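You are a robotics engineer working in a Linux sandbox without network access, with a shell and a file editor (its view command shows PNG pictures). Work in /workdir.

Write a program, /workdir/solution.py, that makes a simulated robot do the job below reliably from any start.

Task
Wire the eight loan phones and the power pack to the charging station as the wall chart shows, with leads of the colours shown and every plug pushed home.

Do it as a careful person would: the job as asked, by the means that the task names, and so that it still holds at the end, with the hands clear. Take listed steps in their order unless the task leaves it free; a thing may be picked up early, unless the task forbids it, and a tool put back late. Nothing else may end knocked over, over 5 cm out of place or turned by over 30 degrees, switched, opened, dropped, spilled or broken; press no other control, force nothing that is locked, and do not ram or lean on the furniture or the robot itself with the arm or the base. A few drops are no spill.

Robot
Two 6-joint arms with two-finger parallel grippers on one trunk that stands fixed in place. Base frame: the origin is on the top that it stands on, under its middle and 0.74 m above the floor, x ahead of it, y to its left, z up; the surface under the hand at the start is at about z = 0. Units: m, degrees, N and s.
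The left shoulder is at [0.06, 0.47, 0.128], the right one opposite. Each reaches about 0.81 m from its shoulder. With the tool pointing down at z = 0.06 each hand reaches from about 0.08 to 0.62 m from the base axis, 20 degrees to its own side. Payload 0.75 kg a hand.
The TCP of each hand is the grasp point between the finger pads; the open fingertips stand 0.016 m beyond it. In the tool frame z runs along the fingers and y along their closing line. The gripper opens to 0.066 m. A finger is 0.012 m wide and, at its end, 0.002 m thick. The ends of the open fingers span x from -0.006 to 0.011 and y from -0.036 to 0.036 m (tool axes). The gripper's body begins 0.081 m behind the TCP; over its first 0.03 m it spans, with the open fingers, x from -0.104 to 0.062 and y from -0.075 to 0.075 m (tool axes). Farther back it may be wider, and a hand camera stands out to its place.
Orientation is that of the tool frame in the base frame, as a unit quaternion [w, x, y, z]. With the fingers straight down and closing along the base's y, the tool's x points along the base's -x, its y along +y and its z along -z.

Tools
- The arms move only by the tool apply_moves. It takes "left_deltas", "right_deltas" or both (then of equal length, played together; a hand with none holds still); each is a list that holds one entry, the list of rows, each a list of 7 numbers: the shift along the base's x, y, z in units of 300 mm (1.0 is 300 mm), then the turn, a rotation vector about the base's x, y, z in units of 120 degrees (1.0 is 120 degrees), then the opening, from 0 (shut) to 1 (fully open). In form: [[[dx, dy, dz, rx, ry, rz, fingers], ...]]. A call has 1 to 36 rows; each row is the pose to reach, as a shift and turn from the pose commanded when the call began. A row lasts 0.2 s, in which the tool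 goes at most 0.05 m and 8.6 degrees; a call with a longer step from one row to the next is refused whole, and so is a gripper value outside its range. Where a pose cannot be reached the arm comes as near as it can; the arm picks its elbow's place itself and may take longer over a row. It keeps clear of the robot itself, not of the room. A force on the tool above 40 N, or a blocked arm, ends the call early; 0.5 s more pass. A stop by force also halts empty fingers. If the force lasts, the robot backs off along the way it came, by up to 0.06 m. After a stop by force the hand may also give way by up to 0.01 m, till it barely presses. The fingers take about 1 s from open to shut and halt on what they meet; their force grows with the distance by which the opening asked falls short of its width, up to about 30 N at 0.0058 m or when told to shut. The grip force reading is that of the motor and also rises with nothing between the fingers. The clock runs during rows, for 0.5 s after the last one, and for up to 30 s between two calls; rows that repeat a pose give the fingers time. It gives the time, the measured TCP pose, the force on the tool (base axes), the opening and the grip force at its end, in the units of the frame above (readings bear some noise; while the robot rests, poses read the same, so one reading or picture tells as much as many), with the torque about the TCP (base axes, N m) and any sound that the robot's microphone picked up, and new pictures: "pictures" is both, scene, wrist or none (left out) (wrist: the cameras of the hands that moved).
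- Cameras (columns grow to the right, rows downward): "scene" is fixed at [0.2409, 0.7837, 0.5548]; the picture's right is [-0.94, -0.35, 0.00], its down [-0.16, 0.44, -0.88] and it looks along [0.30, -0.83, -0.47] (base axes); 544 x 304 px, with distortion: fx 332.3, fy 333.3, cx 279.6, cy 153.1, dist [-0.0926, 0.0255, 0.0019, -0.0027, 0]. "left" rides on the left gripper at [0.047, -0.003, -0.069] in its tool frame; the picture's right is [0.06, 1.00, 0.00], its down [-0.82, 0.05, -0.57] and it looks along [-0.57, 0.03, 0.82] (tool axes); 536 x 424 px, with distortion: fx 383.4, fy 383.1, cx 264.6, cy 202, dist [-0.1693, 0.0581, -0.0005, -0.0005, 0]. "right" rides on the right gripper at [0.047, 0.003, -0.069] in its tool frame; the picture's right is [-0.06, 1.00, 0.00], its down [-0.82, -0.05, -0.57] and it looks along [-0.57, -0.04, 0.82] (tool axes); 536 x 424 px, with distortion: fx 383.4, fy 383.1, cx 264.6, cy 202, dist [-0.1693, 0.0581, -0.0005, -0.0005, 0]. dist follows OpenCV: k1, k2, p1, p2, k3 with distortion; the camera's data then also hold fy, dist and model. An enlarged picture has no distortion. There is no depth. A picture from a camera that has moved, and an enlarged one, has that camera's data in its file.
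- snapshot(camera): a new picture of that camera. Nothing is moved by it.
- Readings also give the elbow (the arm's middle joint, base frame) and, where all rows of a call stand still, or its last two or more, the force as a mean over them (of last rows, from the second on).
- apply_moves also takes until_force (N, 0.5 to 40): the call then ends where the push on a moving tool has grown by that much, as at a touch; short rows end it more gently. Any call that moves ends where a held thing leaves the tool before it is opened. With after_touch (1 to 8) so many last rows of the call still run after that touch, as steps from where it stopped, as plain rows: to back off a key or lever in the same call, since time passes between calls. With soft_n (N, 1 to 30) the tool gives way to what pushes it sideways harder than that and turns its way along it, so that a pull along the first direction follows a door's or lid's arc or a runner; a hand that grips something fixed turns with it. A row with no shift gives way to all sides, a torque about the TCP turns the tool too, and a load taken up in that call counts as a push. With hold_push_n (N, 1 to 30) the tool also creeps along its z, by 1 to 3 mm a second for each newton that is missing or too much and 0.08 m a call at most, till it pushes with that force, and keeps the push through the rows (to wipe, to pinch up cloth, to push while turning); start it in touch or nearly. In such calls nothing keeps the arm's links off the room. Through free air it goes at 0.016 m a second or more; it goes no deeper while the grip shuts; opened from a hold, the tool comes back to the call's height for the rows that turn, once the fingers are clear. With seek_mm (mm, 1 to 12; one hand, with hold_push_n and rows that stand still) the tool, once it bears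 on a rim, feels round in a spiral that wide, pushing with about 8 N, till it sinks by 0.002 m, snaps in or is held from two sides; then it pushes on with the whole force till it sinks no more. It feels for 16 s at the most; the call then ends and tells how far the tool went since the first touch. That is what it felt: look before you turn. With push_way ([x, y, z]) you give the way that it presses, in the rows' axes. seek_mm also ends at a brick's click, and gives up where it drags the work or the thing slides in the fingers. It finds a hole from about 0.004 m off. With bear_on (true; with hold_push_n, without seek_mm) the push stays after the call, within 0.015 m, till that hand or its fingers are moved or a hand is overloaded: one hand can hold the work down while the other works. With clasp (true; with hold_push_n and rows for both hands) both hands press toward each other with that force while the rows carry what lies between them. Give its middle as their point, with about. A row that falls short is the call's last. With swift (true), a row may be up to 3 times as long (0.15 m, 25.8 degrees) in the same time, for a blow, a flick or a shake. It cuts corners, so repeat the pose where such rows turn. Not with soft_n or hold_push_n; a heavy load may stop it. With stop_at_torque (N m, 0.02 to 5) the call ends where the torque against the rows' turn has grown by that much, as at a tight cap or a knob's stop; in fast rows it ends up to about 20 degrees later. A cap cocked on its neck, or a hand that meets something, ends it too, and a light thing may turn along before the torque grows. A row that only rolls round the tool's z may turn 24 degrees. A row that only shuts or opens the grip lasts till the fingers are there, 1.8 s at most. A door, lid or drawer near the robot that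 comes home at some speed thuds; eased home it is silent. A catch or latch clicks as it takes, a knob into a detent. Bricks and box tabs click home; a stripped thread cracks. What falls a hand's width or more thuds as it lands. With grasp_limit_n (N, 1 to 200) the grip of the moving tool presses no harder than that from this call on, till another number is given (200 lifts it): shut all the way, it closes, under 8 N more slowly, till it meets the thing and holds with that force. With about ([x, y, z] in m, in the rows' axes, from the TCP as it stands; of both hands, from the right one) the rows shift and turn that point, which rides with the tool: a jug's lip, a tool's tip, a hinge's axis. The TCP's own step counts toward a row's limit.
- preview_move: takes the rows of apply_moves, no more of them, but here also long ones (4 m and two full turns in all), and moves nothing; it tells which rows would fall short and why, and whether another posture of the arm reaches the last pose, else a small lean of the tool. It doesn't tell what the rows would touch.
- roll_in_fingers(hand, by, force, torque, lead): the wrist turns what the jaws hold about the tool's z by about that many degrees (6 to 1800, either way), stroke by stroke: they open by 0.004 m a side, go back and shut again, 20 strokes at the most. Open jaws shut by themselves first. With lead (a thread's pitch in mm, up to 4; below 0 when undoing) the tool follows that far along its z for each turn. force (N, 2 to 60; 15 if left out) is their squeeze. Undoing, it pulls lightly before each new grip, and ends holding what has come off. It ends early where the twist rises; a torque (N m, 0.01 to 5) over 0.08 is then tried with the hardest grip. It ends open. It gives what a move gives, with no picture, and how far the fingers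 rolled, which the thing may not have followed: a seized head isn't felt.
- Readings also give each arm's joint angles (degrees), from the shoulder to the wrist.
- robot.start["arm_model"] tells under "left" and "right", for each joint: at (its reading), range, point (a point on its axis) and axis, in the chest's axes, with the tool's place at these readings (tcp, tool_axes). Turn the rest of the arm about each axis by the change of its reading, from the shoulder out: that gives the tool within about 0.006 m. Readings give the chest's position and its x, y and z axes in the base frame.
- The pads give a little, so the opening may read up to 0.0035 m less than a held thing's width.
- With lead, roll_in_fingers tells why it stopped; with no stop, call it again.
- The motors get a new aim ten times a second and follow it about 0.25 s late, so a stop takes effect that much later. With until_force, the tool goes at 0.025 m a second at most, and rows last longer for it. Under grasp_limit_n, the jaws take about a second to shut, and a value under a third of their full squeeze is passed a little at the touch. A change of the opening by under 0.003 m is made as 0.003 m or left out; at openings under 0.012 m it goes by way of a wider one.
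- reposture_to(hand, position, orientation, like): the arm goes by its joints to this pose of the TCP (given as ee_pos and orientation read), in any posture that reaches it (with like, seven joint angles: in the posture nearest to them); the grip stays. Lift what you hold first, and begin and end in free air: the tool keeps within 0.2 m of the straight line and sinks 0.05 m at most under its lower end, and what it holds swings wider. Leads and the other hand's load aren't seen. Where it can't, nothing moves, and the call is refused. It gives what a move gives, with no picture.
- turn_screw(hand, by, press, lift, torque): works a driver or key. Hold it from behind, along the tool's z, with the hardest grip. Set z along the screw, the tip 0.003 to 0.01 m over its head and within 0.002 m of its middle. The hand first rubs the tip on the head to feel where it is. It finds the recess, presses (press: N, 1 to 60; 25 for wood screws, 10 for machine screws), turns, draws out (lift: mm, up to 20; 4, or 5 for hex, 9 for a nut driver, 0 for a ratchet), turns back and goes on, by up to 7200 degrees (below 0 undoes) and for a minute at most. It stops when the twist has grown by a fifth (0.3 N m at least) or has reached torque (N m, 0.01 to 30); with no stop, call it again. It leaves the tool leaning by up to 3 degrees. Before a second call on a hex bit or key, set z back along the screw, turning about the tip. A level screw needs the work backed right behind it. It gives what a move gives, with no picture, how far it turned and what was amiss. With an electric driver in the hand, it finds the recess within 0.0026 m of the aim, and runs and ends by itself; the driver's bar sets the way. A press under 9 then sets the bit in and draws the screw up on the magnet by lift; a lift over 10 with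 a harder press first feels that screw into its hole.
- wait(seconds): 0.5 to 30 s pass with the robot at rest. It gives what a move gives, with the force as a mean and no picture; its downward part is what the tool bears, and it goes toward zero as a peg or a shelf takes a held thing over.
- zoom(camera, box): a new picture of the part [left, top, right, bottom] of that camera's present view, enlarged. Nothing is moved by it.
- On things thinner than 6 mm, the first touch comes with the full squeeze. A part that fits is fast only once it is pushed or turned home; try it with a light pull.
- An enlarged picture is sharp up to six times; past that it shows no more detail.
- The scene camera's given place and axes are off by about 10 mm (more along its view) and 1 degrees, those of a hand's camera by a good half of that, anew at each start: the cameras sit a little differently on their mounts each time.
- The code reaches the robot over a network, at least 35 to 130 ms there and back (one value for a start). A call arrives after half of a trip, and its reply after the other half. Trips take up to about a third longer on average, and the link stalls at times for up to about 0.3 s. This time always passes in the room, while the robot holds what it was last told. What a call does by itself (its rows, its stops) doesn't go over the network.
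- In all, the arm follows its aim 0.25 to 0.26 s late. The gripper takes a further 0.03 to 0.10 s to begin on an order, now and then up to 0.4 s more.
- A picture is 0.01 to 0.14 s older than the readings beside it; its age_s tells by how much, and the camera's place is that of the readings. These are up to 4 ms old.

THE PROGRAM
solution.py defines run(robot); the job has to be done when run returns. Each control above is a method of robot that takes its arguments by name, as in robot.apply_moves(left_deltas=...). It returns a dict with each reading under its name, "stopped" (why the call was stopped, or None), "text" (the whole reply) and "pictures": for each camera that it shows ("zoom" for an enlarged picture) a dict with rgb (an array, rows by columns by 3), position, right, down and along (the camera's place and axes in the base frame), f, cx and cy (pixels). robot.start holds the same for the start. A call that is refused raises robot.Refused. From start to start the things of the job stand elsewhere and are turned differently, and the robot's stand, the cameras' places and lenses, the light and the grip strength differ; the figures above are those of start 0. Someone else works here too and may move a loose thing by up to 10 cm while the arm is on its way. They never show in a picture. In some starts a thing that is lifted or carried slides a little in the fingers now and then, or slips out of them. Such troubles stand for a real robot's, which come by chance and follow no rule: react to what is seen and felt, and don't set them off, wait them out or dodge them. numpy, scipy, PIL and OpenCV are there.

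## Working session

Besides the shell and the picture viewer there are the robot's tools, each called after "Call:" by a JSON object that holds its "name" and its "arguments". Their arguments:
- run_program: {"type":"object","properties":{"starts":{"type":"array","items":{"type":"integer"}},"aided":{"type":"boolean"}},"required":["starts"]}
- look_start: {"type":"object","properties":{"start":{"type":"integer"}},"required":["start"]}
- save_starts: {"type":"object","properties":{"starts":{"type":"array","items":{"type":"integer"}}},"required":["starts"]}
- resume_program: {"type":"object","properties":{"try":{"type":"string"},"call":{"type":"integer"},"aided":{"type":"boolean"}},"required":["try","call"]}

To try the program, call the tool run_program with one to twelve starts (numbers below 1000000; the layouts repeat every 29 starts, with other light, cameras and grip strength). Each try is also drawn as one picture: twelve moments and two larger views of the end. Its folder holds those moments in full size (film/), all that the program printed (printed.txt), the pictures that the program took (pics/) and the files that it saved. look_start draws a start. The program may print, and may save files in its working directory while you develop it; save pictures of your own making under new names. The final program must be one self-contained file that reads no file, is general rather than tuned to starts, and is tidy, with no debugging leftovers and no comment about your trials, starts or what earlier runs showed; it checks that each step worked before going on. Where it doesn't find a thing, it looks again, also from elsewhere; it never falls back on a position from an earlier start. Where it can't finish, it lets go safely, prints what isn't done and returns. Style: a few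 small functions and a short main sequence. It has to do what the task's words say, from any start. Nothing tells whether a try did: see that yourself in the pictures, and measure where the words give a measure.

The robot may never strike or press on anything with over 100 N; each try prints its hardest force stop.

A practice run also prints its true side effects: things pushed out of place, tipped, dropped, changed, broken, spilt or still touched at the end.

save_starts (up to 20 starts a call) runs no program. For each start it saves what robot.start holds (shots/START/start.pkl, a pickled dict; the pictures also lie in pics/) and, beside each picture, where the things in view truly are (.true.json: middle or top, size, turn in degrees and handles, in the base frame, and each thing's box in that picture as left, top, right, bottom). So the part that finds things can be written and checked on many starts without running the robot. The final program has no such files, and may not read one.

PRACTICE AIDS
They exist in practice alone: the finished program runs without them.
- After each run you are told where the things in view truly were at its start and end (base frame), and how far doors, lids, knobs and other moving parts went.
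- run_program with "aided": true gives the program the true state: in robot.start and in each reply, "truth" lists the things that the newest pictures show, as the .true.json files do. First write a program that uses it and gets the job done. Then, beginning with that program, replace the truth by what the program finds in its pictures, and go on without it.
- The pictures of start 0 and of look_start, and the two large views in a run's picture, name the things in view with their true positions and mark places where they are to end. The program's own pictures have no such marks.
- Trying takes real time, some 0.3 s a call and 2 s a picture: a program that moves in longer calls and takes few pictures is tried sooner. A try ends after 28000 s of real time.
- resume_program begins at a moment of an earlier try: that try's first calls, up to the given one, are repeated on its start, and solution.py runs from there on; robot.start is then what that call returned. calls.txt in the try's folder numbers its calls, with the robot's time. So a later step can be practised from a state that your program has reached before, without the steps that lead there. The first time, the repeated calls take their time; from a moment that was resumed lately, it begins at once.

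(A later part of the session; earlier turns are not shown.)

```bash
cd /workdir; cat src/c_station.py src/d_plugs.py
```

```text
# ---------------------------------------------------------------- the station, and calibrating the arms on it
# All poses are in the station's frame: origin on the table under port 5, x into the station, y to the left.

BAYS = range(1, 9)
PORT = (19, 11), lambda u, v: -block(u, v, 13.2, 5.6)
SOCKET = (16, 9), lambda u, v: 0.4 * block(u, v, 10.9, 5.1) - 1.4 * block(u, v, 9.5, 3.7)
SLOT = (11, 5.2), lambda u, v: -block(u, v, 9.5, 3.7)
JACK = (14, 12), lambda u, v: -disc(u, v, 6.5)
VOLTS = (18, 8), lambda u, v: -lettering(u, v, "5V", 13.2, 6, 12)
LABEL = (39, 25), lambda u, v: block(u, v, 30, 15.5) - 0.35 * block(u, v, 25, 8)


def numeral(bay, scale=1):
    return (23 * scale, 23 * scale), lambda u, v: lettering(u, v, str(bay), 12 * scale, 17.5 * scale)


def at_bay(bay, x, y, z):
    return shift(x * MM, ((5 - bay) * 68 + y) * MM, z * MM)


def port_pose(bay):
    return at_bay(bay, 0, 0, 28)


def phone_pose(bay):
    return at_bay(bay, 49.95, 0, 67.6)


DC_IN = at_bay(8, 0, -58, 28)
MARKS = [(DC_IN @ UPRIGHT, JACK)] + [mark for bay in BAYS for mark in (
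    (port_pose(bay) @ UPRIGHT, PORT), (phone_pose(bay) @ UPRIGHT, SOCKET),
    (at_bay(bay, 0.43, 0.66, 10.25) @ UPRIGHT, VOLTS), (at_bay(bay, 90.45, 0, 75.2) @ LYING, LABEL))]


def fit_camera(view, prior, points, pixels, sigma, scale):
    """Moves a view's pose so that the points fall on their pixels; gives the misses and the covariance."""
    miss = lambda x: (view.project(points, prior @ twist(x)) - pixels).ravel() / 0.3
    x, spread = solve(miss, gap(np.eye(4), inv(prior) @ view.pose), sigma, np.geomspace(scale * 8, scale, 6))
    view.pose = prior @ twist(x)
    return norm(miss(x).reshape(-1, 2), axis=1) * 0.3, spread


def find_numerals(view):
    """Sets a view's pose, and its arm's stand, roughly by the row of numerals on the station's top."""
    step, best = 1.25 * MM, (0, None)
    patterns = [numeral(bay)[1](*grid((23, 23), step / MM)) for bay in BAYS]
    for yaw in np.arange(-20, 21, 4) * DEG:
        plane = shift(0.42, 0, 0.046) @ turn(z=yaw) @ LYING
        patch = view.flat(view.grey, plane, (1.0, 0.5), step)
        votes = sum(np.roll(ndimage.maximum_filter(np.maximum(correlate(patch, pattern) - 0.5, 0), (9, 15)),
                            round((5 - bay) * 68 * MM / step), 1) for bay, pattern in zip(BAYS, patterns))
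        votes = cv2.GaussianBlur(votes, (0, 0), 2)
        if votes.max() > best[0]:
            v, u = (np.unravel_index(votes.argmax(), votes.shape) - np.array(votes.shape) // 2) * step
            best = votes.max(), plane @ shift(u, v) @ inv(LYING) @ shift(-0.0136, 0, -0.046)
    if best[0] < 0.45:
        return False
    view.pose, view.arm.stand = inv(best[1]) @ view.pose, inv(best[1])
    planes = {bay: at_bay(bay, 13.6, 0.3, 46) @ LYING for bay in BAYS}
    seen = [(planes[bay][:3, 3], view.project(point)) for bay in BAYS
            for point, score in [spot(view, planes[bay], numeral(bay), 14 * MM)] if score > 0.6]
    if len(seen) >= 2:
        fit_camera(view, view.pose, *map(np.array, zip(*seen)), [0.004] * 3 + [0.005] * 3, 10)
    return len(seen) >= 2


def sight_station(view, reaches):
    """Finds the camera's pose from the station's marks and adds it to the arm's sights."""
    prior = view.pose
    for reach in reaches:
        seen = [(plane[:3, 3], view.project(point)) for plane, mark in MARKS
                for point, score in [spot(view, plane, mark, reach * MM)] if score > 0.62]
        if len(seen) < 5:
            return False
        miss, spread = fit_camera(view, prior, *map(np.array, zip(*seen)), [0.01] * 3 + [0.05] * 3, reach / 2)
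    if (miss < 1).sum() < max(5, 0.6 * len(seen)):
        return False
    spread = spread + np.diag([0.25 * MM] * 3 + [0.05 * DEG] * 3) ** 2
    view.arm.sights.append((view.q, view.pose, inv(np.linalg.cholesky(spread))))
    return True


def sight_fingertips(views):
    """Finds the corners of the open fingers, which stay dark in all views of one camera."""
    light = np.max([view.grey / np.percentile(view.grey, 90) for view in views], 0)
    parts, corners = ndimage.label(ndimage.binary_opening(light < 0.55))[0], []
    for side, edge in ((1, parts[:, 0]), (-1, parts[:, -1])):
        v, u = np.nonzero(parts == np.bincount(edge)[1:].argmax() + 1)
        tip = (side * u - v).argmax()
        corners.append((u[tip], v[tip]))
    corners = cv2.cornerSubPix(np.minimum(light, 0.8), np.float32(corners), (9, 9), (2, 2), (3, 20, 0.01))
    views[0].arm.fingertips = corners


def calibrate(arm):
    """Fits the joint offsets, the camera's mount and the arm's base to all that its camera has seen."""
    def misses(error):
        arm.correct(error)
        parts = [weight @ gap(np.eye(4), inv(arm.tool_at(q) @ arm.camera) @ seen) for q, seen, weight in arm.sights]
        if arm.fingertips is not None:
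            parts += list((arm.sight.project([FINGERTIP * (1, -1, 1), FINGERTIP], arm.camera) - arm.fingertips) / 0.7)
        return np.concatenate(parts)

    sigma = np.r_[np.array([1, 1, 1, 3, 2, 3]) * DEG, [5 * MM] * 3, [0.6 * DEG] * 3, 0.2, 0.2, 3 * MM, 0.004, 0.004, 0.3]
    arm.correct(solve(misses, arm.error, sigma, [100, 10, 3])[0])


def find_station(rig):
    for x, y, pitch in ((0.24, 0.15, 0), (0.3, 0.13, 10), (0.2, 0.2, -10)):
        rig.move({arm: [shift(x, arm.side * y, 0.19) @ hand(pitch * DEG)] for arm in rig.arms if not arm.sights})
        for arm in rig.arms:
            if not arm.sights and find_numerals(view := rig.look(arm)) and sight_station(view, (12, 5, 2)):
                calibrate(arm)
        if all(arm.sights for arm in rig.arms):
            return
    raise Trouble("the charging station was not found")


def survey_station(rig):
    """Finds the station and calibrates both arms by looking at it from several sides."""
    find_station(rig)
    views = []
    for x, y_left, y_right, z, yaw, pitch, roll in (
            (-70, 230, -50, 135, -22, 5, 8), (-110, 240, -70, 85, 0, 30, 0), (-60, 170, -150, 125, 22, 25, -10),
            (-85, 40, -240, 75, 0, 18, 0), (-170, 30, -250, 65, 20, 20, 0), (-80, 90, -200, 140, 15, 30, 12),
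            (-80, 140, -140, 80, -20, 0, 0), (-170, 280, -40, 65, -25, 20, 0), (-160, 200, -180, 65, 5, 25, 0)):
        rig.move({arm: [shift(x * MM, y * MM, z * MM) @ turn(z=yaw * DEG) @ turn(x=roll * DEG) @ hand(pitch * DEG)]
                  for arm, y in zip(rig.arms, (y_left, y_right))})
        for arm in rig.arms:
            views.append(rig.look(arm))
            if sight_station(views[-1], (10, 4, 2)):
                calibrate(arm)
    for arm in rig.arms:
        sight_fingertips([view for view in views if view.arm is arm])
        calibrate(arm)


# ---------------------------------------------------------------- the wall chart and the power pack

RING = (14, 14), lambda u, v: disc(u, v, 8) - disc(u, v, 6.6)


def colour_shares(rgb, white):
    """How far each cell of a flat picture stands out from its grey ground as red, black or white.

    White is that share lighter than the ground."""
    ground = cv2.medianBlur(rgb.astype("B"), 51) + np.float32(1)
    r, g, b = np.moveaxis(rgb / ground, -1, 0)
    shares = {"red": (r - g) / 0.7, "white": (b - 1) / np.clip(255 / ground[..., 2] - 1, 0.1, white),
              "black": (0.9 - np.maximum(r, 1.3 * r - 0.3 * g)) / 0.55}
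    return {colour: np.clip(2 * share - 0.5, 0, 1) for colour, share in shares.items()}


def find_chart(views):
    """The chart's pose from its row of numerals: origin at the 5, axes as the station's."""
    chart = shift(0.296, -0.02, 0.126)
    for reach in (70 * MM, 20 * MM):
        seen = [(view, bay, view.project(point)) for view in views for bay in BAYS
                for point, score in [spot(view, chart @ at_bay(bay, 0, 0, 0) @ UPRIGHT, numeral(bay, 2.5), reach)] if score > 0.6]
        if len(seen) < 5:
            return None
        miss = lambda x: np.concatenate([view.project((chart @ twist(x) @ at_bay(bay, 0, 0, 0))[:3, 3]) - pixel for view, bay, pixel in seen])
        chart = chart @ twist(solve(miss, np.zeros(6), [0.05, 0.05, 0.02, 0.003, 0.003, 0.1], [30, 10, 5, 2, 2])[0])
    return chart


def hues(views, poses):
    """The colour at each pose, from the view that has it nearest to its middle."""
    colours = []
    for pose in poses:
        view = min(views, key=lambda view: abs(view.project(pose[:3, 3]) - view.centre)[0])
        colours.append(np.log(np.median(view.flat(view.rgb, pose, (0.03, 0.01), MM), axis=(0, 1)) + 20))
    return np.array(colours) - np.mean(colours, axis=0)


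def trace_chart(views, chart):
    """For each port: the bay of the phone that the chart joins to it, the line's colour and how much of the line shows."""
    colours, along = ("red", "white"), np.linspace(0.05, 0.95, 40)
    shown = np.zeros((2, 8, 8, len(along)))
    for view in views:
        band = view.flat(view.rgb, chart @ shift(z=0.096) @ UPRIGHT, (0.641, 0.081), MM)
        board = cv2.erode(cv2.medianBlur(band[..., 0].astype("B"), 15), np.ones((21, 21))) > 0.4 * band[..., 0].max()
        shares = {colour: cv2.dilate(share * board, np.ones((5, 7))) for colour, share in colour_shares(band, 0.25).items()}
        for k, port, box in np.ndindex(2, 8, 8):
            line = np.c_[322 + 67.5 * (box - 4 + (port - box) * along), 40 + 71 * (along - 0.5)]
            shown[k, port, box] = np.maximum(shown[k, port, box], sample(shares[colours[k]], line[None])[0])
    shown = shown.mean(3)
    boxes = hues(views, [chart @ at_bay(bay, 0, 0, 168) @ UPRIGHT for bay in BAYS])
    phones = hues(views, [at_bay(bay, 130, 0, 75) @ LYING for bay in BAYS])
    bays = linear_sum_assignment(norm(boxes[:, None] - phones, axis=2))[1] + 1
    return [(int(bays[box]), colours[shown[:, port, box].argmax()], shown[:, port, box].max())
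            for port, box in zip(*linear_sum_assignment(-shown.max(0)))]


def read_chart(rig):
    for aside, z in ((0, 0.19), (-0.03, 0.2), (0.03, 0.18)):
        rig.move({arm: [shift(-0.08, y + aside, z) @ hand(45 * DEG)] for arm, y in zip(rig.arms, (0.15, -0.12))})
        views = [rig.look(arm) for arm in rig.arms]
        if (chart := find_chart(views)) is not None:
            lines = trace_chart(views, chart)
            note("chart", None, text=str([(a, b, round(c, 2).item()) for a, b, c in lines]))
            if min(shown for _, _, shown in lines) > 0.55:
                return [(port, bay, colour) for port, (bay, colour, _) in zip(BAYS, lines)]
    raise Trouble("the wall chart could not be read")


def sight_pack(view):
    """The pose of the pack's socket, found by the yellow lettering above it; None if it does not show."""
    u, v = grid((0.32, 0.24), MM / 2)
    r, g, b = np.moveaxis(view.flat(view.rgb, shift(0, -0.415, 0.047), (0.32, 0.24), MM / 2), -1, 0)
    yellow = (g > 1.5 * b + 10) & (r > 1.5 * b + 10)
    words, count = ndimage.label(cv2.dilate(yellow.astype("B"), np.ones((21, 21))))
    for word in range(1, count + 1):
        points = np.c_[u[yellow & (words == word)], v[yellow & (words == word)] - 0.415]
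        if len(points) > 100:
            spread, axes = np.linalg.eigh(np.cov(points.T))
            facing = turn(z=np.arctan(axes[1, 0] / axes[0, 0]))
            point, score = spot(view, shift(*points.mean(0), 0.028) @ facing @ UPRIGHT, RING, 6 * MM)
            if 0.012 < spread[1] ** 0.5 < 0.017 and score > 0.5:
                return shift(*view.at_height(point, 0.028)) @ facing
    return None


def find_pack(rig):
    arm = rig.right
    rig.make_room(arm)
    arm.opening = OPEN
    for x, y in ((-0.07, -0.365), (-0.12, -0.43), (-0.02, -0.41), (-0.15, -0.35)):
        rig.move({arm: [arm.raised(), shift(x, y, 0.15) @ hand(10 * DEG)]})
        socket = sight_pack(view := rig.look(arm))
        note("pack", view, at=None if socket is None else gap(np.eye(4), socket) / U)
        if socket is not None:
            return socket
    raise Trouble("the power pack was not found")


# ---------------------------------------------------------------- plugs
# A plug's frame: origin on its axis where the metal pin leaves the body, x along the pin.

class Kind:
    """A plug's shape: the sizes of its body and pin and the radius of the body's edges, in millimetres."""

    def __init__(self, name, body, pin, radius):
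        self.name, self.body, self.pin, self.radius = name, np.array(body) * MM, np.array(pin) * MM, radius * MM
        signs = np.array(list(itertools.product((-1, 1), repeat=3)))
        ways = np.array([way / norm(way) for way in itertools.product(range(4), repeat=3) if max(way) == 3])
        corners = signs[:, None] * (self.body / 2 + radius * MM * (ways - 1))
        self.middle = np.array([-self.body[0] / 2, 0, 0])
        self.solid = corners.reshape(-1, 3) + self.middle


WIDE = Kind("wide", (24.9, 15.95, 8.8), (9, 12, 4.5), 1.8)
NARROW = Kind("narrow", (23, 12.45, 7.25), (6.6, 8.3, 2.5), 1.8)
BARREL = Kind("barrel", (25.6, 10.1, 10.1), (10, 5.5, 5.5), 4)


def tone(rgb, colour):
    """An image in which leads of this colour are lighter than all around them."""
    r, g, b = np.moveaxis(rgb, -1, 0)
    return {"red": r - g, "white": np.minimum(g, b), "black": -60 * np.log(r + g + b + 15)}[colour]


def outline(view, pose, kind, gripped=False, count=100):
    """Points of a plug's body along its outline in a view, but for what the fingers cover, and the normals there."""
    pixels = view.project(carry(pose, kind.solid))
    hull = cv2.convexHull(pixels.astype("f"), returnPoints=False).ravel()
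    hull = np.r_[hull, hull[0]]
    sides = np.diff(pixels[hull], axis=0)
    run = np.r_[0, norm(sides, axis=1).cumsum()]
    at = (np.arange(count) + 0.5) * run[-1] / count
    points, sides = np.array([np.interp(at, run, c) for c in kind.solid[hull].T]).T, sides[np.searchsorted(run, at) - 1]
    bare = ~(gripped & (abs(points - kind.middle)[:, 0] < kind.body[0] / 2 - kind.radius - 0.7 * MM))
    return points[bare], (sides[:, ::-1] * (1, -1) / norm(sides, axis=1)[:, None])[bare]


def fit_outline(view, colour, kind, prior, sigma, reach, gripped=False):
    """Moves a plug's pose, by up to reach millimetres, till its outline lies on a view's sharp edges.

    Also gives the share of the outline that does."""
    unit = view.focal[0] * MM / norm(prior[:3, 3] - view.pose[:3, 3])   # pixels to the millimetre
    blur = lambda width: cv2.GaussianBlur(tone(view.rgb, colour), (0, 0), width * unit)
    coarse, fine = [np.dstack(np.gradient(blur(0.8) - blur(width))[::-1]) * unit for width in (0.3, 0.15)]
    slides = np.dstack(grid((2 * reach, 2 * reach), 0.4)).reshape(-1, 2)

    def slide(pose):
        points, normals = outline(view, pose, kind, gripped)
        pixels = view.project(carry(pose, points)) + unit * slides[:, None]
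        scores = np.sqrt(np.clip((sample(coarse, pixels) * normals).sum(2), 0, 40)).mean(1)
        return scores.max(), points, pixels[scores.argmax()]

    def settle(tilt):
        score, points, pixels = max((slide(prior @ turn(y=tilt * sigma[4], z=yaw * sigma[5])) for yaw in range(-2, 3)), key=FIRST)
        x = solve(lambda x: (view.project(carry(prior @ twist(x), points)) - pixels).ravel() / unit, np.zeros(6), sigma, [9, 9])[0]
        for span in 1.5, 1, 0.6:
            points, normals = outline(view, prior @ twist(x), kind, gripped)
            pixels, steps = view.project(carry(prior @ twist(x), points)), np.arange(-span, span, 0.02)
            fall = (sample(fine, pixels[:, None] + unit * steps[:, None] * normals[:, None]) * normals[:, None]).sum(2)
            fall = ndimage.gaussian_filter1d(fall, 4, axis=1)
            fall = abs(fall) if colour == "black" else fall   # shadows and fingers can be darker still
            found, sharp = steps[fall.argmax(1)], (fall.max(1) > 15) & view.inside(pixels, span * unit)
            miss = lambda x: (((view.project(carry(prior @ twist(x), points)) - pixels) * normals).sum(1) / unit - found) * sharp / 0.12
            x = solve(miss, x, sigma, span * np.array([3, 2, 1.5]))[0]
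        share = (sharp & (abs(miss(x)) < 2)).mean()
        return share * score * (1 - 0.01 * norm(x / sigma) ** 2), prior @ twist(x), share

    return max(map(settle, range(-3, 4)), key=FIRST)[1:]
```

```bash
cd /workdir; cat src/e_table.py src/f_handling.py
```

```text
# ---------------------------------------------------------------- leads on the table

KINDS = {"red": (WIDE, NARROW), "white": (WIDE, NARROW), "black": (BARREL,)}


@dataclasses.dataclass(eq=False)
class Plug:
    """A loose plug."""
    colour: str
    kind: Kind
    pose: np.ndarray
    crowding: float = 0.0    # square millimetres of other things on it and close beside it
    doubts: int = 0          # how often it has not looked or gripped like a plug
    checked: bool = False    # its kind is known from a close look
    settled: bool = False    # it lay there before the lead in hand was laid out

    def distance(self, pose):
        return norm((self.pose - pose)[:2, 3])

    def like(self, other):
        return self.colour == other.colour and self.distance(other.pose) < 7 * MM and self.pose[:3, 0] @ other.pose[:3, 0] > 0.9


@functools.cache
def footprint(kind, yaw):
    """A plug's body and the start of its cable from above, one cell to the millimetre."""
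    (u, v), (length, width, _) = grid((70, 70), 1), kind.body / MM
    x, y = u * np.cos(yaw) + v * np.sin(yaw), v * np.cos(yaw) - u * np.sin(yaw)
    inside = lambda x, length, width: np.clip(length / 2 - abs(x), 0, 1) * np.clip(width / 2 - abs(y), 0, 1)
    return np.float32(inside(x, length, width) + inside(x + length / 2 + 9, 20, 4.5))


class Table:
    """What was last seen on the table: the loose plugs, and maps with one cell to the millimetre."""

    MIDDLE, SIZE = shift(-0.15, 0), (0.6, 1.12)

    def __init__(self):
        blank = np.zeros(grid(self.SIZE, MM)[0].shape, "f")
        self.plugs, self.known, self.shares = [], blank.copy(), {colour: blank.copy() for colour in KINDS}
        self.origin = np.array(blank.shape[::-1]) // 2 - self.MIDDLE[:2, 3] / MM

    def cell(self, points):
        return points[..., :2] / MM + self.origin

    def patch(self, image, pose, x, y):
        """A map's cells within ranges, in millimetres, of a pose's x and y."""
        u, v = np.meshgrid(np.arange(*x), np.arange(*y))
        return sample(image, self.cell(carry(pose, np.dstack([u, v, 0 * u]) * MM)))

    def match(self, shares, colour):
        """The plugs whose footprints show in the maps."""
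        votes = np.pad(shares[colour] + np.minimum(sum(shares.values()), 1) - 1, 35, constant_values=-1)
        rows, cols = 2 * np.array(np.nonzero(cv2.blur(shares[colour], (13, 13))[::2, ::2] > 0.5))
        trials = list(itertools.product(KINDS[colour], np.arange(-180, 180, 6) * DEG))
        shapes = np.array([footprint(*trial) for trial in trials])
        scores = np.tensordot(np.lib.stride_tricks.sliding_window_view(votes, (71, 71))[rows, cols], shapes, ((1, 2), (1, 2)))
        while scores.max(initial=0) > 130:
            at, best = np.unravel_index(scores.argmax(), scores.shape)
            (kind, yaw), (x, y) = trials[best], ((cols[at], rows[at]) - self.origin) * MM
            yield Plug(colour, kind, shift(x, y, kind.body[2] / 2) @ turn(z=yaw) @ shift(*-kind.middle))
            way = (cols - cols[at] + 1j * (rows - rows[at])) * np.exp(-1j * yaw)
            scores[np.hypot(way.real / 28, way.imag / 11) < 1] = 0

    def measure(self, plug, shares, view):
        """Tells a plug's kind by its width, and how crowded it lies."""
        own, taken = shares[plug.colour], sum(shares.values())
        width = np.median(sum(np.minimum.accumulate(self.patch(own, plug.pose, (-19, -5), (0.5 * way, 14 * way, way))).sum(0) for way in (1, -1)))
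        slanted = np.ptp(carry(inv(plug.pose), view.at_height(carry(plug.pose, NARROW.solid), 6 * MM))[:, 1]) / MM
        if plug.kind is not BARREL:   # a red plug's flanks show as well as its top
            plug.kind = WIDE if width > (5.6 + 0.7 * slanted if plug.colour == "red" else 13.7) else NARROW
        side = plug.kind.body[1] / MM / 2
        plug.doubts = int(width < 2 * side - 2)
        plug.crowding = sum(self.patch(image, plug.pose, (-26, 2), y).sum() for image, y in (
            (taken, (side + 2.5, side + 9)), (taken, (-side - 8.5, -side - 2)), (taken - own, (2 - side, side - 2))))

    def update(self, view, solids):
        """Takes in a view from above, but for what the solids and other bulky dark things hide."""
        rgb = view.flat(view.rgb, self.MIDDLE @ shift(z=6 * MM), self.SIZE, MM)
        ground = np.percentile(view.rgb, 70, axis=(0, 1))
        bulky = ndimage.distance_transform_edt(rgb[..., 0] < 0.53 * ground[0]) > 12
        seen = np.float32(ndimage.distance_transform_edt(~bulky) > 15)
        for solid in solids:
            cv2.fillConvexPoly(seen, cv2.convexHull(np.int32(self.cell(view.at_height(solid, 6 * MM)))), 0)
        rgb[seen == 0] = ground
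        shares = {colour: share * seen for colour, share in colour_shares(rgb, 0.5).items()}
        self.shares = {colour: np.where(seen, shares[colour], self.shares[colour]) for colour in KINDS}
        self.known = np.maximum(self.known, seen)
        shown = lambda plug, margin: self.patch(seen, plug.pose, (-32 - margin, margin), (-7 - margin, 8 + margin)).mean()
        found = [plug for colour in KINDS for plug in self.match(shares, colour) if shown(plug, 0) > 0.8]
        self.plugs = [old for old in self.plugs if shown(old, 0) < 0.9 or any(map(old.like, found))]
        for plug in found:
            self.measure(plug, shares, view)
            plug.doubts += int(shown(plug, 3) < 1)
            old = next(filter(plug.like, self.plugs), None)
            if old is None:
                self.plugs.append(plug)
            elif not old.checked and plug.doubts <= old.doubts:
                old.kind, old.pose, old.crowding, old.doubts = plug.kind, plug.pose, plug.crowding, plug.doubts
        note("table", view, _plugs=[(p.colour, p.kind.name, p.pose, p.doubts) for p in self.plugs])

    def lift(self, plug):
        """Forgets the lead of a plug that is taken off the table."""
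        share = self.shares[plug.colour]
        parts = np.float32(ndimage.label(cv2.dilate(share, np.ones((7, 7))) > 0.5)[0])
        share[parts == self.patch(parts, plug.pose, (-16, -8), (-2, 3)).max()] = 0
        self.plugs = [other for other in self.plugs if other is not plug]

    def clutter(self, poses):
        """How much a lead would lie on, were it laid down with its first plug at each pose."""
        taken = sum(self.shares.values()) + 1 - self.known
        behind = taken - 0.97 * (1 - self.known)
        return np.array([10 * self.patch(taken, pose, (-35, 15), (-22, 23)).sum() + 3 * self.patch(taken, pose, (-35, 15), (-75, -22)).sum()
                         + self.patch(behind, pose, (-170, -35), (-60, 10)).sum() for pose in poses])


# ---------------------------------------------------------------- handling plugs

HANG = 0.32               # a lead whose one plug is held this high hangs clear of the others,
DANGLE = (0.065, 0.015)   # with its other plug so far behind it and to its right
PUSHING = np.array([22, 27, 32, 36]) * DEG   # leans of the fingers that keep them off a socket's face


@dataclasses.dataclass(eq=False)
class Socket:
    """A socket; its pose is that of a plug pushed home in it."""
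    name: str
    colour: str
    kind: Kind
    mark: tuple
    pose: np.ndarray
    filled: bool = False
    home: bool = False


def level(pose, z):
    return shift(*pose[:2, 3], z) @ turn(z=heading(pose))


def overhead(arm, place, distance=0.29, slant=0):
    """A tool pose at which the camera looks down on a place, slanted by so many degrees or as few more as the arm can."""
    for lean in range(slant, 60, 5):
        tool = shift(*place) @ hand((lean - 35) * DEG) @ shift(*-carry(arm.camera, (0, 0, distance)))
        if arm.reaches(tool):
            return tool
    raise Trouble(f"out of the {arm.name} camera's sight")


def hold(kind, pitch, clearance=0.0):
    """The tool's pose, in a lying plug's frame, that holds it with the fingertips so far off the table."""
    return shift(3 * MM - kind.body[0], 0, clearance - kind.body[2] / 2) @ hand(pitch) @ shift(*-FINGERTIP * (1, 0, 1))


def handles(arm, holding, pose):
    return all(arm.reaches(pose @ shift(x, 0, z) @ holding) for x, z in ((0.01, 0), (-0.03, 0.04)))


def choose_hand(rig, kind, pose, goal):
    """An arm, and a lean of its fingers, with which it reaches a plug and, if any does, its goal too."""
    for poses, pitches in ((pose, goal), PUSHING), ((pose,), np.r_[PUSHING, 0.2, 0, -0.2]):
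        for arm in sorted(rig.arms, key=lambda arm: max(norm(pose[:3, 3] - arm.shoulder) for pose in poses)):
            for pitch in pitches:
                if all(handles(arm, hold(kind, pitch), pose) for pose in poses):
                    return arm, pitch
    raise Trouble("a plug is out of both arms' reach")


class Grip:
    """One plug in one hand, from the table to where it is to go; held is its pose in the tool's frame."""

    def __init__(self, rig, plug, goal):
        self.rig, self.plug, self.kind, self.goal, self.held = rig, plug, plug.kind, goal, None
        self.arm, self.pitch = choose_hand(rig, plug.kind, plug.pose, goal)
        self.refuge = plug.pose   # where to lay it down in case of trouble

    @property
    def pose(self):
        return self.arm.tool @ self.held

    def fit(self, view, kind, pose, sigma, reach):
        pose, share = fit_outline(view, self.plug.colour, kind, pose, np.repeat([MM, DEG], 3) * sigma, reach, self.held is not None)
        note("fit", view, colour=self.plug.colour, kind=kind.name, pose=pose, share=share)
        return share, kind, pose

    def examine(self):
        """Looks closely at the lying plug; gives its exact pose."""
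        rig, arm, plug = self.rig, self.arm, self.plug
        rig.make_room(arm)
        arm.opening, plug.checked, plug.doubts = 40 * MM, True, plug.doubts + 1
        views = [plug.pose @ shift(x, 0, z) @ hold(plug.kind, self.pitch) for x, z in ((-0.03, 0.09), (-0.02, 0.036))]
        rig.move({arm: [arm.raised()] + views}, 40 * MM)
        view = rig.look(arm, carry(plug.pose, plug.kind.solid), 15 * MM)
        fit = lambda priors: max((self.fit(view, kind, prior, (5, 5, 1.5, 8, 7, 6), 8) for kind in KINDS[plug.colour] for prior in priors), key=FIRST)
        share, kind, pose = fit([plug.pose])
        if share < 0.6 and (rolled := fit([plug.pose @ shift(z=3 * MM) @ turn(x=roll * DEG) for roll in (-40, 40, 90)]))[0] > 0.7:
            share, kind, pose = rolled
        if share < 0.45:
            plug.doubts += 2
            raise Trouble(f"no {plug.colour} plug lies where one was seen")
        plug.kind = kind
        if kind is not self.kind:
            raise Trouble(f"a {kind.name} plug was taken for a {self.kind.name} one")
        note("lies", None, at=gap(np.eye(4), pose) / U, pitch=self.pitch / DEG, arm=arm.name, crowding=plug.crowding)
        return pose

    def close(self, pose):
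        rig, arm, kind = self.rig, self.arm, self.kind
        middle = pose @ shift(*kind.middle)
        middle = level(middle, max(middle[2, 3] - MM, kind.body[2] / 2))
        ways = [middle @ turn(y=share * np.clip(dip(pose) - 3 * DEG, 0, 20 * DEG)) @ shift(*-kind.middle) @ hold(kind, self.pitch, MM) for share in (1, 0.5, 0)]
        around = next((way for way in ways if arm.reaches(shift(z=0.016) @ way)), ways[-1])
        above = shift(z=0.016) @ around
        arm.opening = kind.body[1] + 10 * MM
        rig.move({arm: [above, around, around]}, 8 * MM, 0)
        note("down", None, miss=gap(around, arm.tool) / U)
        if norm(gap(around, arm.tool)[:3]) > 8 * MM:
            raise Trouble("something is in the fingers' way")
        rig.grip(arm, 0)
        if arm.width < 5 * MM:
            raise Trouble("the fingers missed the plug")
        seen = inv(arm.tool) @ pose
        self.held = shift(seen[0, 3], 0, seen[2, 3]) @ hand(dip(seen))
        note("grasp", None, width=arm.width / MM, inhand=(carry(inv(self.held), FINGERTIP * (1, 0, 1)) + kind.body * (1, 0, 0.5)) / MM, lean=dip(hand(0) @ self.held) / DEG)

    def pull(self):
        """Draws the plug out of its socket; the fingers come down shut, to part the cables above it."""
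        rig, arm, seat = self.rig, self.arm, self.plug.pose
        rig.make_room(arm)
        arm.opening, self.refuge = 0, shift(-0.1, seat[1, 3] - 0.03)
        way = [seat @ shift(-0.002, y, z) @ hold(self.kind, self.pitch) for y, z in ((-0.012, 0.08), (-0.012, 0.016), (0, 0.016))]
        rig.move({arm: [arm.raised(), way[0]]}, 40 * MM)
        rig.move({arm: way}, 10 * MM)
        rig.grip(arm, self.kind.body[1] + 10 * MM)
        self.close(seat @ shift(-MM))
        for force in 2, 8, 16:
            self.push([seat @ shift(-depth * MM) for depth in (3, 7, 12)], (-force / 2, -force, -force))
            note("pull", None, F=force, at=(inv(seat) @ self.pose)[:3, 3] / MM, force=arm.force, width=arm.width / MM)
            if (inv(seat) @ self.pose)[0, 3] < -self.kind.pin[0]:
                return self.go([seat @ shift(-0.03)], 10 * MM)
        self.release()
        raise Trouble("a plug did not come out")

    def sound(self):
        """Whether the plug, as it is held, can be pushed home at its goal."""
        body, holding = self.kind.body, inv(self.held)
        ahead, _, above = carry(holding, FINGERTIP * (1, 0, 1)) + body * (1, 0, 0.5)   # the fingertips, from the body's lower rear edge
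        square = abs(self.arm.width + MM - body[1]) < MM and -2 * MM < ahead < 7.5 * MM and above < 4.5 * MM
        return square and 15 * DEG < dip(hand(0) @ self.held) < 46 * DEG and self.arm.reaches(self.goal @ shift(0.004) @ holding)

    def aloft(self, pose, dangle=(0, 0)):
        """A tool pose that has the plug, or its dangling other end, over a place, tilted and turned no more than the reach demands."""
        away = np.arctan2(*carry(inv(pose), self.arm.shoulder)[1::-1] * -1)
        for tilt, share in sorted(itertools.product(np.arange(0, 71, 10) * DEG, (0, 0.35, 0.7, 1)), key=sum):
            beside = shift(dangle[0] * np.cos(tilt), dangle[1], 0.7 * dangle[0] * np.sin(tilt))
            if self.arm.reaches(tool := pose @ turn(z=share * away) @ beside @ turn(y=-tilt) @ inv(self.held)):
                note("aloft", None, tilt=tilt / DEG, yaw=share * away / DEG) if dangle[0] and pose[2, 3] < HANG else 0
                return tool
        raise Trouble(f"too high for the {self.arm.name} arm")

    def go(self, poses, pace=30 * MM):
        self.rig.move({self.arm: [self.aloft(pose) for pose in poses]}, pace)

    def swing(self, place):
        """Lifts the whole lead clear and lets it down again, the held plug over a place and the other on the table to its right."""
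        start, end = level(self.pose, 0) @ shift(-0.03, -0.03), place @ shift(0, -0.05)
        self.go([shift(z=0.03) @ self.pose], 12 * MM)
        corner = shift(min(start[0, 3] - end[0, 3], 0)) @ end
        up, across, over, touching = [self.aloft(level(pose, HANG + z), DANGLE) for pose, z in ((start, 0), (corner, 0), (end, 0), (end, -0.045))]
        self.rig.move({self.arm: [self.aloft(level(self.pose, 0.18)), up, up, across] + 14 * [over]}, 25 * MM)
        self.refuge = place
        self.rig.move({self.arm: [touching] + [self.aloft(level(place, z)) for z in (0.18, 0.06)]}, 25 * MM)

    def release(self):
        rig, arm, self.held = self.rig, self.arm, None
        rig.send({arm: [(arm.aim + arm.q) / 2, arm.q]})
        rig.grip(arm, self.kind.body[1] + 10 * MM)
        rig.move({arm: [arm.tool @ shift(z=-0.03)]}, 15 * MM)

    def lay(self, place):
        self.go([level(place, 0.05), level(place, self.kind.body[2] / 2 + MM)], 15 * MM)
        self.release()

    def sight(self, socket):
        """Looks at the held plug and the socket together; gives the plug's pose at which its pin touches the mouth."""
        arm, kind = self.arm, self.kind
        view = self.rig.look(arm, np.r_[carry(self.pose, kind.solid), [socket.pose[:3, 3]]])
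        share, _, pose = self.fit(view, kind, self.pose, (1, 1, 1, 2, 4, 1.5), 5)
        point, score = spot(view, socket.pose @ UPRIGHT, socket.mark, 4 * MM)
        note("sight", None, slip=gap(self.pose, pose) / U, port=None if point is None else carry(inv(socket.pose), point) / MM, score=score)
        self.held = inv(arm.tool) @ pose
        if share < 0.35 or not self.sound():
            raise Trouble("the plug has shifted in the fingers")
        if score < 0.55:
            raise Trouble(f"{socket.name} does not show")
        return frame(socket.pose[:3, :3], point) @ shift(-kind.pin[0])

    def push(self, poses, forces):
        """Leads the plug through nearby poses, one a row, pushing along its pin with the forces; tells whether all rows ran."""
        arm, aims = self.arm, []
        course = [arm.course([pose @ inv(self.held)], 30 * MM)[-1] for pose in poses]
        for q, aim, force in zip(course, arm.ahead(course), forces):
            T, J = arm.jacobian(q + arm.offsets)
            plug = T @ self.held
            aims.append(aim + J.T @ np.r_[plug[:3, 0], np.cross((plug - T)[:3, 3], plug[:3, 0])] * force / STIFFNESS)
        return self.rig.send({arm: aims})

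    def press(self, mouth, aside):
        """Feels for the mouth so many millimetres aside and, if the pin enters, pushes till it snaps home; else backs off."""
        arm, aim = self.arm, aside + self.arm.drift
        self.rig.heard.discard("snap")
        at = lambda depth: mouth @ shift(depth * MM, *aim * MM)
        where = lambda: (inv(mouth) @ self.pose)[:3, 3] / MM
        if self.push([at(depth) for depth in (-9, -4.5, -2.5, -1, 0.5, 0.8, 1.1, 1.4, 1.4, 1.4, 1.4)], (0, 0, 0, 0, 0, 2, 5, 8, 8, 8, 4)):
            arm.drift = np.clip(arm.drift + 0.6 * (aside - where()[1:]), -3, 3)
        note("peck", None, aside=aside, aim=aim, at=where(), force=self.arm.force)
        for force, entered in (12, 0.9), (16, 2.5), (20, 3.5), (23, 3.5), (26, 3.5):
            depth = where()[0]
            if "snap" in self.rig.heard or not entered < depth < 14 or norm(where()[1:]) > 3:
                break
            self.push([at(depth + 1)] + 4 * [at(depth + 2)], (force - 2, force, force, force, 0.6 * force))
            note("push", None, F=force, at=where(), force=self.arm.force)
        if "snap" not in self.rig.heard:
            self.push([at(depth) for depth in (where()[0] - 1, -4, -12, -20, -26)], [0] * 5)
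        return "snap" in self.rig.heard

    def insert(self, socket):
        for aside in (0, 0), (0, 0), (0, -1), (0, 1), (1, 0), (-1, 0), (0, -2), (0, 2):
            self.rig.move({self.arm: [socket.pose @ shift(-self.kind.pin[0] - 14 * MM) @ inv(self.held)]}, 6 * MM, 1)
            if self.press(self.sight(socket), aside):
                socket.filled = socket.home = True
                note("SEATED", None, name=socket.name)
                return self.release()
        raise Trouble(f"the plug did not go into {socket.name}")
```

```bash
cd /workdir; cat src/g_job.py; cat my/devsol.py my/dev.py my/ed.py my/s.sh my/l.sh my/g.py
```

```text
# ---------------------------------------------------------------- the job

@dataclasses.dataclass(eq=False)
class Link:
    """Two sockets that a lead is to join."""
    first: Socket
    second: Socket
    tries: int = 0

    @property
    def done(self):
        return self.first.home and self.second.home


def box(*sides):
    return np.array(list(itertools.product(*sides))) * MM


class Job:
    """Wires the leads one by one from left to right, clearing the table before each port first."""

    def __init__(self, rig, chart, pack):
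        self.rig, self.table, self.grip = rig, Table(), None
        self.landing = None   # where the second plug of the lead in work is to come down
        self.pack = Socket("the power pack", "black", BARREL, RING, pack)
        self.links = [Link(Socket(f"port {port}", colour, WIDE, PORT, port_pose(port)),
                           Socket(f"the phone in bay {bay}", colour, NARROW, SLOT, phone_pose(bay))) for port, bay, colour in chart]
        self.links.append(Link(Socket("DC IN", "black", BARREL, JACK, DC_IN), self.pack))
        self.sockets = sorted((socket for link in self.links for socket in (link.first, link.second)), key=lambda socket: -socket.pose[1, 3])

    def solids(self):
        """The corners of the station, the power pack and the plugs in them."""
        station = [box((-1, 200), (-310, 306), (0, 47)), box((45, 200), (-245, 306), (0, 76))]
        plugs = [carry(socket.pose, box((-34, 0), (-11, 11), (-6, 6))) for socket in self.sockets if socket.filled]
        return station + plugs + [carry(self.pack.pose, box((-6, 150), (-55, 55), (-28, 68)))]

    def hover(self, place, distance=0.29, slant=0):
        """Brings the nearer hand's camera over a place; gives its arm."""
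        rig = self.rig
        arm = min(rig.arms, key=lambda arm: abs(arm.shoulder[1] - place[1]) + 0.3 * abs(arm.tool[1, 3] - place[1]))
        rig.make_room(arm)
        if arm.tool[2, 3] < 0.1 or arm.opening < OPEN:
            rig.move({arm: [arm.raised()]})
        arm.opening = OPEN
        rig.move({arm: [overhead(arm, place, distance, slant)]}, 40 * MM)
        return arm

    def look(self, x, y):
        self.table.update(self.rig.look(self.hover((x, y))), self.solids())

    def survey(self):
        rig = self.rig
        rig.move({arm: [arm.raised()] for arm in rig.arms})
        rig.left.opening = rig.right.opening = OPEN
        for places in (0.08, -0.34), (0.21, -0.2), (0.35, -0.06):
            rig.move({arm: [overhead(arm, (-0.16, y))] for arm, y in zip(rig.arms, places)}, 40 * MM)
            for arm in rig.arms:
                self.table.update(rig.look(arm), self.solids())

    def check(self, socket):
        """Looks whether a socket still has its plug, and whether that is home."""
        fits = []
        for aside in 0, 0.03, -0.03:
            arm = self.hover(carry(socket.pose, (0, aside, 0)), 0.2, 35)
            view = self.rig.look(arm, carry(socket.pose, socket.kind.solid), 15 * MM)
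            pose, share = fit_outline(view, socket.colour, socket.kind, socket.pose, np.repeat([MM, DEG], 3) * (3, 1.5, 0.3, 1, 1.5, 4), 5)
            empty = spot(view, socket.pose @ UPRIGHT, socket.mark, 2 * MM)[1]
            note("check", view, colour=socket.colour, kind=socket.kind.name, pose=pose, share=share, name=socket.name, off=gap(np.eye(4), inv(socket.pose) @ pose) / U, empty=float(empty))
            fits.append((share * (empty < 0.8), (inv(socket.pose) @ pose)[0, 3]))
            if fits[-1][0] > 0.6:
                break
        share, depth = max(fits)
        socket.filled, socket.home = share > 0.4, share > 0.4 and depth > -0.7 * MM

    def inspect(self):
        for socket in self.sockets:
            if socket.filled:
                self.check(socket)
        self.rig.heard.discard("pop")

    def take(self, plug, goal):
        grip = self.grip = Grip(self.rig, plug, goal)
        grip.close(grip.examine())
        return grip

    def pull(self, socket):
        grip = self.grip = Grip(self.rig, Plug(socket.colour, socket.kind, socket.pose), socket.pose)
        grip.pull()
        socket.filled = socket.home = False
        return grip

    def in_way(self, pose):
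        x, y = (pose - self.landing)[:2, 3]
        return x > -0.075 and -0.04 < y < 0.16

    def lay_aside(self, grip, near, rows=(-0.18, -0.2, -0.23)):
        """Lays the lead in hand down at a clear place near a pose, in one of the rows before the station."""
        self.table.lift(grip.plug)
        places = [shift(x, near[1, 3] + y, grip.kind.body[2] / 2) @ turn(z=yaw)
                  for x in rows for y in np.arange(-0.21, 0.22, 0.015) for yaw in (-0.4, 0, 0.4) if near[1, 3] + y > -0.42]
        costs = self.table.clutter(places) + [1500 * norm((place - near)[:2, 3]) + 100 * abs(heading(place))
                                              + 3000 * (self.in_way(place) or self.in_way(shift(0, -0.05) @ place)) * (place[0, 3] < -0.1) for place in places]
        place = next((place for place in np.array(places)[costs.argsort()] if handles(grip.arm, inv(grip.held), place)), grip.refuge)
        note("PARK", None, colour=grip.plug.colour, kind=grip.kind.name, at=gap(np.eye(4), place) / U)
        grip.swing(place)
        grip.lay(place)
        self.look(place[0, 3], place[1, 3] - 0.025)

    def clear_way(self, socket):
        """Lays aside the other leads that lie before a socket; gives a plug of the lead that is to go into it."""
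        self.look(self.landing[0, 3] - 0.06, self.landing[1, 3] + 0.05)
        for _ in range(5):
            plugs = [plug for plug in self.table.plugs if plug.colour == socket.colour]
            if not plugs:
                raise Trouble(f"no loose {socket.colour} lead was found")
            chosen = min(plugs, key=lambda plug: plug.doubts + 2.5 * (plug.kind is not socket.kind) - 3 * plug.pose[1, 3])
            mates = [plug for plug in plugs if plug is not chosen and (plug.kind is not chosen.kind or plug.kind is BARREL)]
            mate = min(mates, default=None, key=lambda plug: plug.distance(chosen.pose @ shift(0, -0.04)))
            others = [plug for plug in self.table.plugs if self.in_way(plug.pose) and plug not in (chosen, mate) and plug.doubts + (plug.kind is NARROW) < 2]
            if not others:
                return chosen
            other = min(others, key=lambda plug: plug.crowding + 60 * (plug.kind is NARROW) - 200 * plug.pose[1, 3])
            self.lay_aside(self.take(other, other.pose), other.pose)
        raise Trouble(f"the table before {socket.name} is not clear")

    def first_end(self, socket):
        """Lays a lead out before a socket, its other plug at the landing, and plugs it in."""
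        grip, beside = self.take(self.clear_way(socket), socket.pose), self.landing @ shift(0, 0.05)
        if grip.kind is not socket.kind or not grip.sound():
            note("REGRIP", None)
            return self.lay_aside(grip, beside, (-0.09, -0.18))
        self.table.lift(grip.plug)
        for plug in self.table.plugs:
            plug.settled = plug.distance(self.landing) > 0.06
        grip.swing(beside)
        before = socket.pose @ shift(-0.034)   # coming from the side, the fingers push the cable of the phone above away
        aside = shift(-0.005, beside[1, 3] - before[1, 3]) @ before
        grip.go([shift(-0.03, 0, 0.03) @ aside, aside, before], 12 * MM)
        grip.insert(socket)

    def other_end(self, link):
        """The loose plug of the lead that has just been laid out, if the fingers can get at it."""
        kind, seated = link.second.kind, link.first.pose
        for aside in 0, -0.06, 0.06:
            self.look(self.landing[0, 3] - 0.04, self.landing[1, 3] + aside)
            plugs = [plug for plug in self.table.plugs if plug.colour == link.second.colour and (plug.kind is kind or not plug.checked)
                     and not plug.settled and plug.doubts < 3 and plug.distance(self.landing) < 0.085
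                     and norm((plug.pose @ shift(-0.017) - seated @ shift(-0.017))[:2, 3]) > 0.037]
            if plugs:
                plug = min(plugs, key=lambda plug: plug.distance(self.landing) + 0.06 * plug.doubts + 0.06 * (plug.kind is not kind))
                plug.kind = kind
                return plug
        return None

    def second_end(self, plug, socket):
        note("landed", None, off=gap(self.landing, plug.pose) / U, crowding=plug.crowding)
        if socket is self.pack:
            socket.pose = find_pack(self.rig)
        grip = self.take(plug, socket.pose)
        grip.refuge = self.landing
        self.table.plugs.remove(plug)
        if not grip.sound():
            raise Trouble("the plug had to be laid down again")
        before = socket.pose @ shift(-0.034)
        grip.go([shift(-0.01, 0, 0.04) @ grip.pose, shift(-0.01, 0, before[2, 3] + 0.03) @ grip.pose, shift(-0.01, 0, 0.03) @ before, before])
        grip.insert(socket)

    def advance(self, link):
        """Takes a link on from the state it is in; a lead whose loose end cannot be had is unplugged to begin again."""
        first, second = link.first, link.second
        hemmed = any(socket.filled and -0.2 < (socket.pose - first.pose)[1, 3] < -0.01 for socket in self.sockets if socket is not second)
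        self.landing = level(first.pose, 0) @ (shift(-0.1, -0.055) if second is self.pack else shift(-0.18 if hemmed else -0.07, -0.08))
        for socket in first, second:
            if socket.filled and not socket.home:
                note("RESEAT", None, name=socket.name)
                self.pull(socket).insert(socket)
        if not first.filled and not second.filled:
            self.first_end(first)
        if first.filled and not second.filled and (plug := self.other_end(link)):
            self.second_end(plug, second)
        elif first.filled != second.filled:
            note("UNPLUG", None, name=first.name)
            self.lay_aside(self.pull(first if first.filled else second), self.landing @ shift(0, 0.05))

    def let_go(self):
        """After trouble: lays down what is held and gets the hands clear."""
        rig, grip = self.rig, self.grip
        with contextlib.suppress(Trouble):
            if grip and grip.held is not None and grip.arm.width > 5 * MM:
                high = max(grip.pose[2, 3] + 0.02, 0.05)
                grip.go([level(grip.pose, high) @ shift(-0.015), level(grip.refuge, min(high, 0.12))])
                grip.lay(grip.refuge)
        for arm in rig.arms:
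            with contextlib.suppress(Trouble):
                rig.grip(arm, max(arm.opening, 26 * MM))
                rig.move({arm: [arm.raised()]}, 12 * MM)
        self.grip = None

    def attempt(self, step, *arguments):
        try:
            step(*arguments)
        except Trouble as trouble:
            note("TROUBLE", None, text=str(trouble))
            self.let_go()
            return False
        return True

    def pending(self):
        return [link for link in self.links if not link.done and link.tries < 12]

    def wire(self):
        fine = bool(self.table.plugs)
        while links := self.pending():
            note("checkpoint", None, _job=self, link=links[0].first.name)
            if not fine:
                self.attempt(self.survey)
            links[0].tries += 1
            fine = self.attempt(self.advance, links[0])
            if "pop" in self.rig.heard or not self.pending():
                fine = not any(self.attempt(self.inspect) for _ in range(3)) and fine
        for arm in self.rig.arms:
            self.attempt(self.rig.rest, arm)


def run(robot):
    rig = Rig(robot)
    try:
        survey_station(rig)
        job = Job(rig, read_chart(rig), find_pack(rig))
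    except Trouble as trouble:
        print(f"Nothing is wired: {trouble}.")
        return
    job.wire()
    missing = [f"{link.first.name} to {link.second.name}" for link in job.links if not link.done]
    print(f"Not wired: {', '.join(missing)}." if missing else "All leads are wired and their plugs are home.")
import sys;sys.path.insert(0,'/workdir/my')
from dev import *;load(globals())
main=run
def run(robot):
    robot=Rec(robot)
    try: main(robot)
    except RuntimeError as e: print(e)
    except Exception: traceback.print_exc(file=sys.stdout,limit=-3)
    robot.save()
import sys,glob,pickle,time,os,traceback
import numpy as np
def load(g,files=None):
    for f in files or sorted(glob.glob('/workdir/src/*.py')):
        exec(compile(open(f).read(),f,'exec'),g)
    send=g['Rig'].send
    def logged(self,aims,**k):
        before={a:(a.q,a.aim) for a in aims};ok=send(self,aims,**k)
        if CUR.get('robot'):
            with open('joints.pkl','ab') as f:
                for a in aims: pickle.dump(dict(arm=a.name,q0=before[a][0],aim0=before[a][1],aims=np.array(aims[a]),q=a.q,strain=a.strain,ok=ok,J=a.jacobian(a.q)[1],sag=a.sag(a.q),who=[x.name for x in traceback.extract_stack()[-4:-1]],n=len(CUR['robot'].log)-1+CUR.get('n0',0),k=k),f)
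        return ok
    g['Rig'].send=logged
    np.set_printoptions(precision=2,suppress=True,linewidth=200)
class Rec:
    """records all calls"""
    def __init__(s,robot): s.r=robot;s.start=robot.start;s.Refused=robot.Refused;s.log=[('start',{},robot.start)];s.t0=time.time();CUR['robot']=s
    def __getattr__(s,n):
        def f(**k):
            t=time.time();r=getattr(s.r,n)(**k);r["real"]=time.time()-t;s.log.append((n,k,{a:b for a,b in r.items() if a!='pictures'}))
            odd=[l for l in r['text'].split('\n') if not l.startswith(('left_','right_','chest','time_s','left joints','right joints','stops so far')) and 'times; it has' not in l and l.strip() and l.strip()!='taken']
            if odd: note('   reply',None,text=' | '.join(odd)[:300])
            return r
        return f
    def save(s):
        pickle.dump(s.log,open('log.pkl','wb'));print('real',round(time.time()-s.t0),'cpu',round(time.process_time()))
class Replay:
    class Refused(Exception): pass
    def __init__(s,f): s.log=pickle.load(open(f,'rb'));s.start=s.log[0][2];s.i=0
    def __getattr__(s,n):
        def f(**k):
            s.i+=1;assert s.log[s.i][0]==n,(s.i,n,s.log[s.i][0]);return s.log[s.i][2]
        return f
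def keep(views,name='views.pkl',**more):
    pickle.dump(dict(views=[dict(v.__dict__,arm=v.arm.name,rgb=v.rgb.astype('uint8'),grey=None) for v in views],**more),open(name,'wb'))
def freeze(rig,name='state.pkl',**more):
    arms=[]
    for a in rig.arms:
        d=dict(a.__dict__)
        d['sight']={k:v for k,v in d['sight'].__dict__.items() if k in('focal','centre','lens')}
        arms.append(d)
    n=len(rig.robot.log)-1+getattr(rig,'n0',0)
    pickle.dump(dict(arms=arms,n=n,**more),open(name,'wb'))
def thaw(g,robot,d,name='state.pkl'):
    st=pickle.load(open(f'/workdir/runs/{d}/{name}','rb'))
    rig=g['Rig'].__new__(g['Rig']);rig.robot=robot;rig.heard=set();rig.n0=CUR['n0']=st['n'];arms=[]
    for x in st['arms']:
        a=g['Arm'].__new__(g['Arm']);a.__dict__.update(x);arms.append(a)
        v=g['View'].__new__(g['View']);v.__dict__.update(a.sight);v.grey=np.zeros((424,536));a.sight=v
    rig.arms=rig.left,rig.right=tuple(arms)
    return rig,st
NOTES=[];U=np.repeat([.001,np.pi/180],3);CUR={}
def note(what,view=None,**k):
    r=CUR.get('robot');n=len(r.log)-1+CUR.get('n0',0) if r else 0
    t=next((x[2]['time_s'] for x in r.log[::-1] if 'time_s' in x[2]),0) if r else 0
    if what=='checkpoint':
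        job=k.pop('_job');T=job.table;k['call']=n
        freeze(job.rig,f'state{n}.pkl',chart=[(i+1,int(l.second.name[-1]),l.first.colour) for i,l in enumerate(job.links[:8])],sockets=[(x.filled,x.pose) for l in job.links for x in (l.first,l.second)],
               plugs=[dict(p.__dict__,kind=p.kind.name) for p in T.plugs],known=T.known.astype(bool),shares={c:(x*255).astype('B') for c,x in T.shares.items()})
    v=None if view is None or not r else dict(view.__dict__,arm=view.arm.name,rgb=view.rgb.astype('uint8'),grey=None)
    if r:
        with open('notes.pkl','ab') as f: pickle.dump(dict(k,what=what,view=v,n=n,time=t),f)
        with open('out.txt','a') as f: print('%d %.0fs'%(n,t),what,*[f'{a}={np.round(b,2) if isinstance(b,(float,np.floating)) else b}' for a,b in k.items() if not a.startswith('_') and np.size(b)<13] ,file=f) if True else 0
    if what=='TROUBLE':
        CUR['troubles']=CUR.get('troubles',0)+1
        if CUR['troubles']>=CUR.get('limit',8): raise RuntimeError('too many troubles')

def scene(robot,box=(230,60,470,250),what='scene'):
    r=robot.zoom(camera='scene',box=list(box))
    class V: pass
    v=V();v.rgb=r['pictures']['zoom']['rgb'];v.arm=V();v.arm.name='scene';note(what,v)

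def resume(g,robot,d,n):
    rig,st=thaw(g,robot,d,f'state{n}.pkl');job=g['Job'](rig,st['chart'],st['sockets'][-1][1]);T=job.table
    for x,(f,p) in zip([x for l in job.links for x in (l.first,l.second)],st['sockets']): x.filled,x.home,x.pose=f,f,p
    T.plugs=[g['Plug'](**dict(p,kind=g[p['kind'].upper()])) for p in st['plugs']];T.known=st['known'].astype('f');T.shares={c:x/np.float32(255) for c,x in st['shares'].items()}
    return job
def ed(p,*pairs):
    p=p if p.startswith('/') else '/workdir/src/'+p
    s=open(p).read()
    for a,b in zip(pairs[::2],pairs[1::2]):
        if '...' in a and a not in s:
            x,y=a.split('...');i=s.index(x);j=s.index(y,i+len(x))+len(y);assert s.count(x)==1,x;s=s[:i]+b+s[j:]
        else:
            assert s.count(a)==1,(s.count(a),a);s=s.replace(a,b)
    open(p,'w').write(s)
#!/bin/bash
for d in /workdir/runs/$1*; do echo -n "== $(basename $d): "; grep "${2:-TROUBLE\|pop\|REGRIP\|RESEAT\|UNPLUG\|thud}" $d/out.txt | sed 's/ [0-9]*s / /; s/TROUBLE //; s/\([0-9]\)\.[0-9]*/\1/g; s/  */ /g; s/colour=//; s/kind=//; s/text=//; s/name=//; s/the phone in //' | cut -c1-${3:-60} | tr '\n' ';'; echo; done
#!/bin/bash
# l.sh DIR from to [exclude]
grep -v "${4:-fit\|table\|aloft\|push \|sight\|checkpoint}" /workdir/runs/$1/out.txt | awk "\$1>=${2:-0} && \$1<=${3:-99999}" | python -c "
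import sys,re
for l in sys.stdin:
    l=re.sub(r'-?\d+\.\d+',lambda m:('%.1f' if abs(float(m[0]))<10 else '%.0f')%float(m[0]),l)
    l=re.sub(r'(colour|kind|text|name|at|miss|off|inhand)=|the phone in | \d+s(?= )|\.(?=[ \]])','',l);l=re.sub(r' +',' ',l).replace('[ ','[').replace(' ]',']')
    print(l.strip()[:100])
"
from st import *
def g(r,what,*ns): 
    N=[n for n in notes(r) if n['what']==what and any(a<=n['n']<=b for a,b in [x if isinstance(x,tuple) else (x,x) for x in ns])]
    if what=='fit': N=[max([m for m in N if m['n']==k],key=lambda m:m['share']) for k in sorted({n['n'] for n in N})]
    return N
if __name__=='__main__':
    N=eval(sys.argv[1]);show([pic(n) for n in N],int(sys.argv[2]),float(sys.argv[3]))
```

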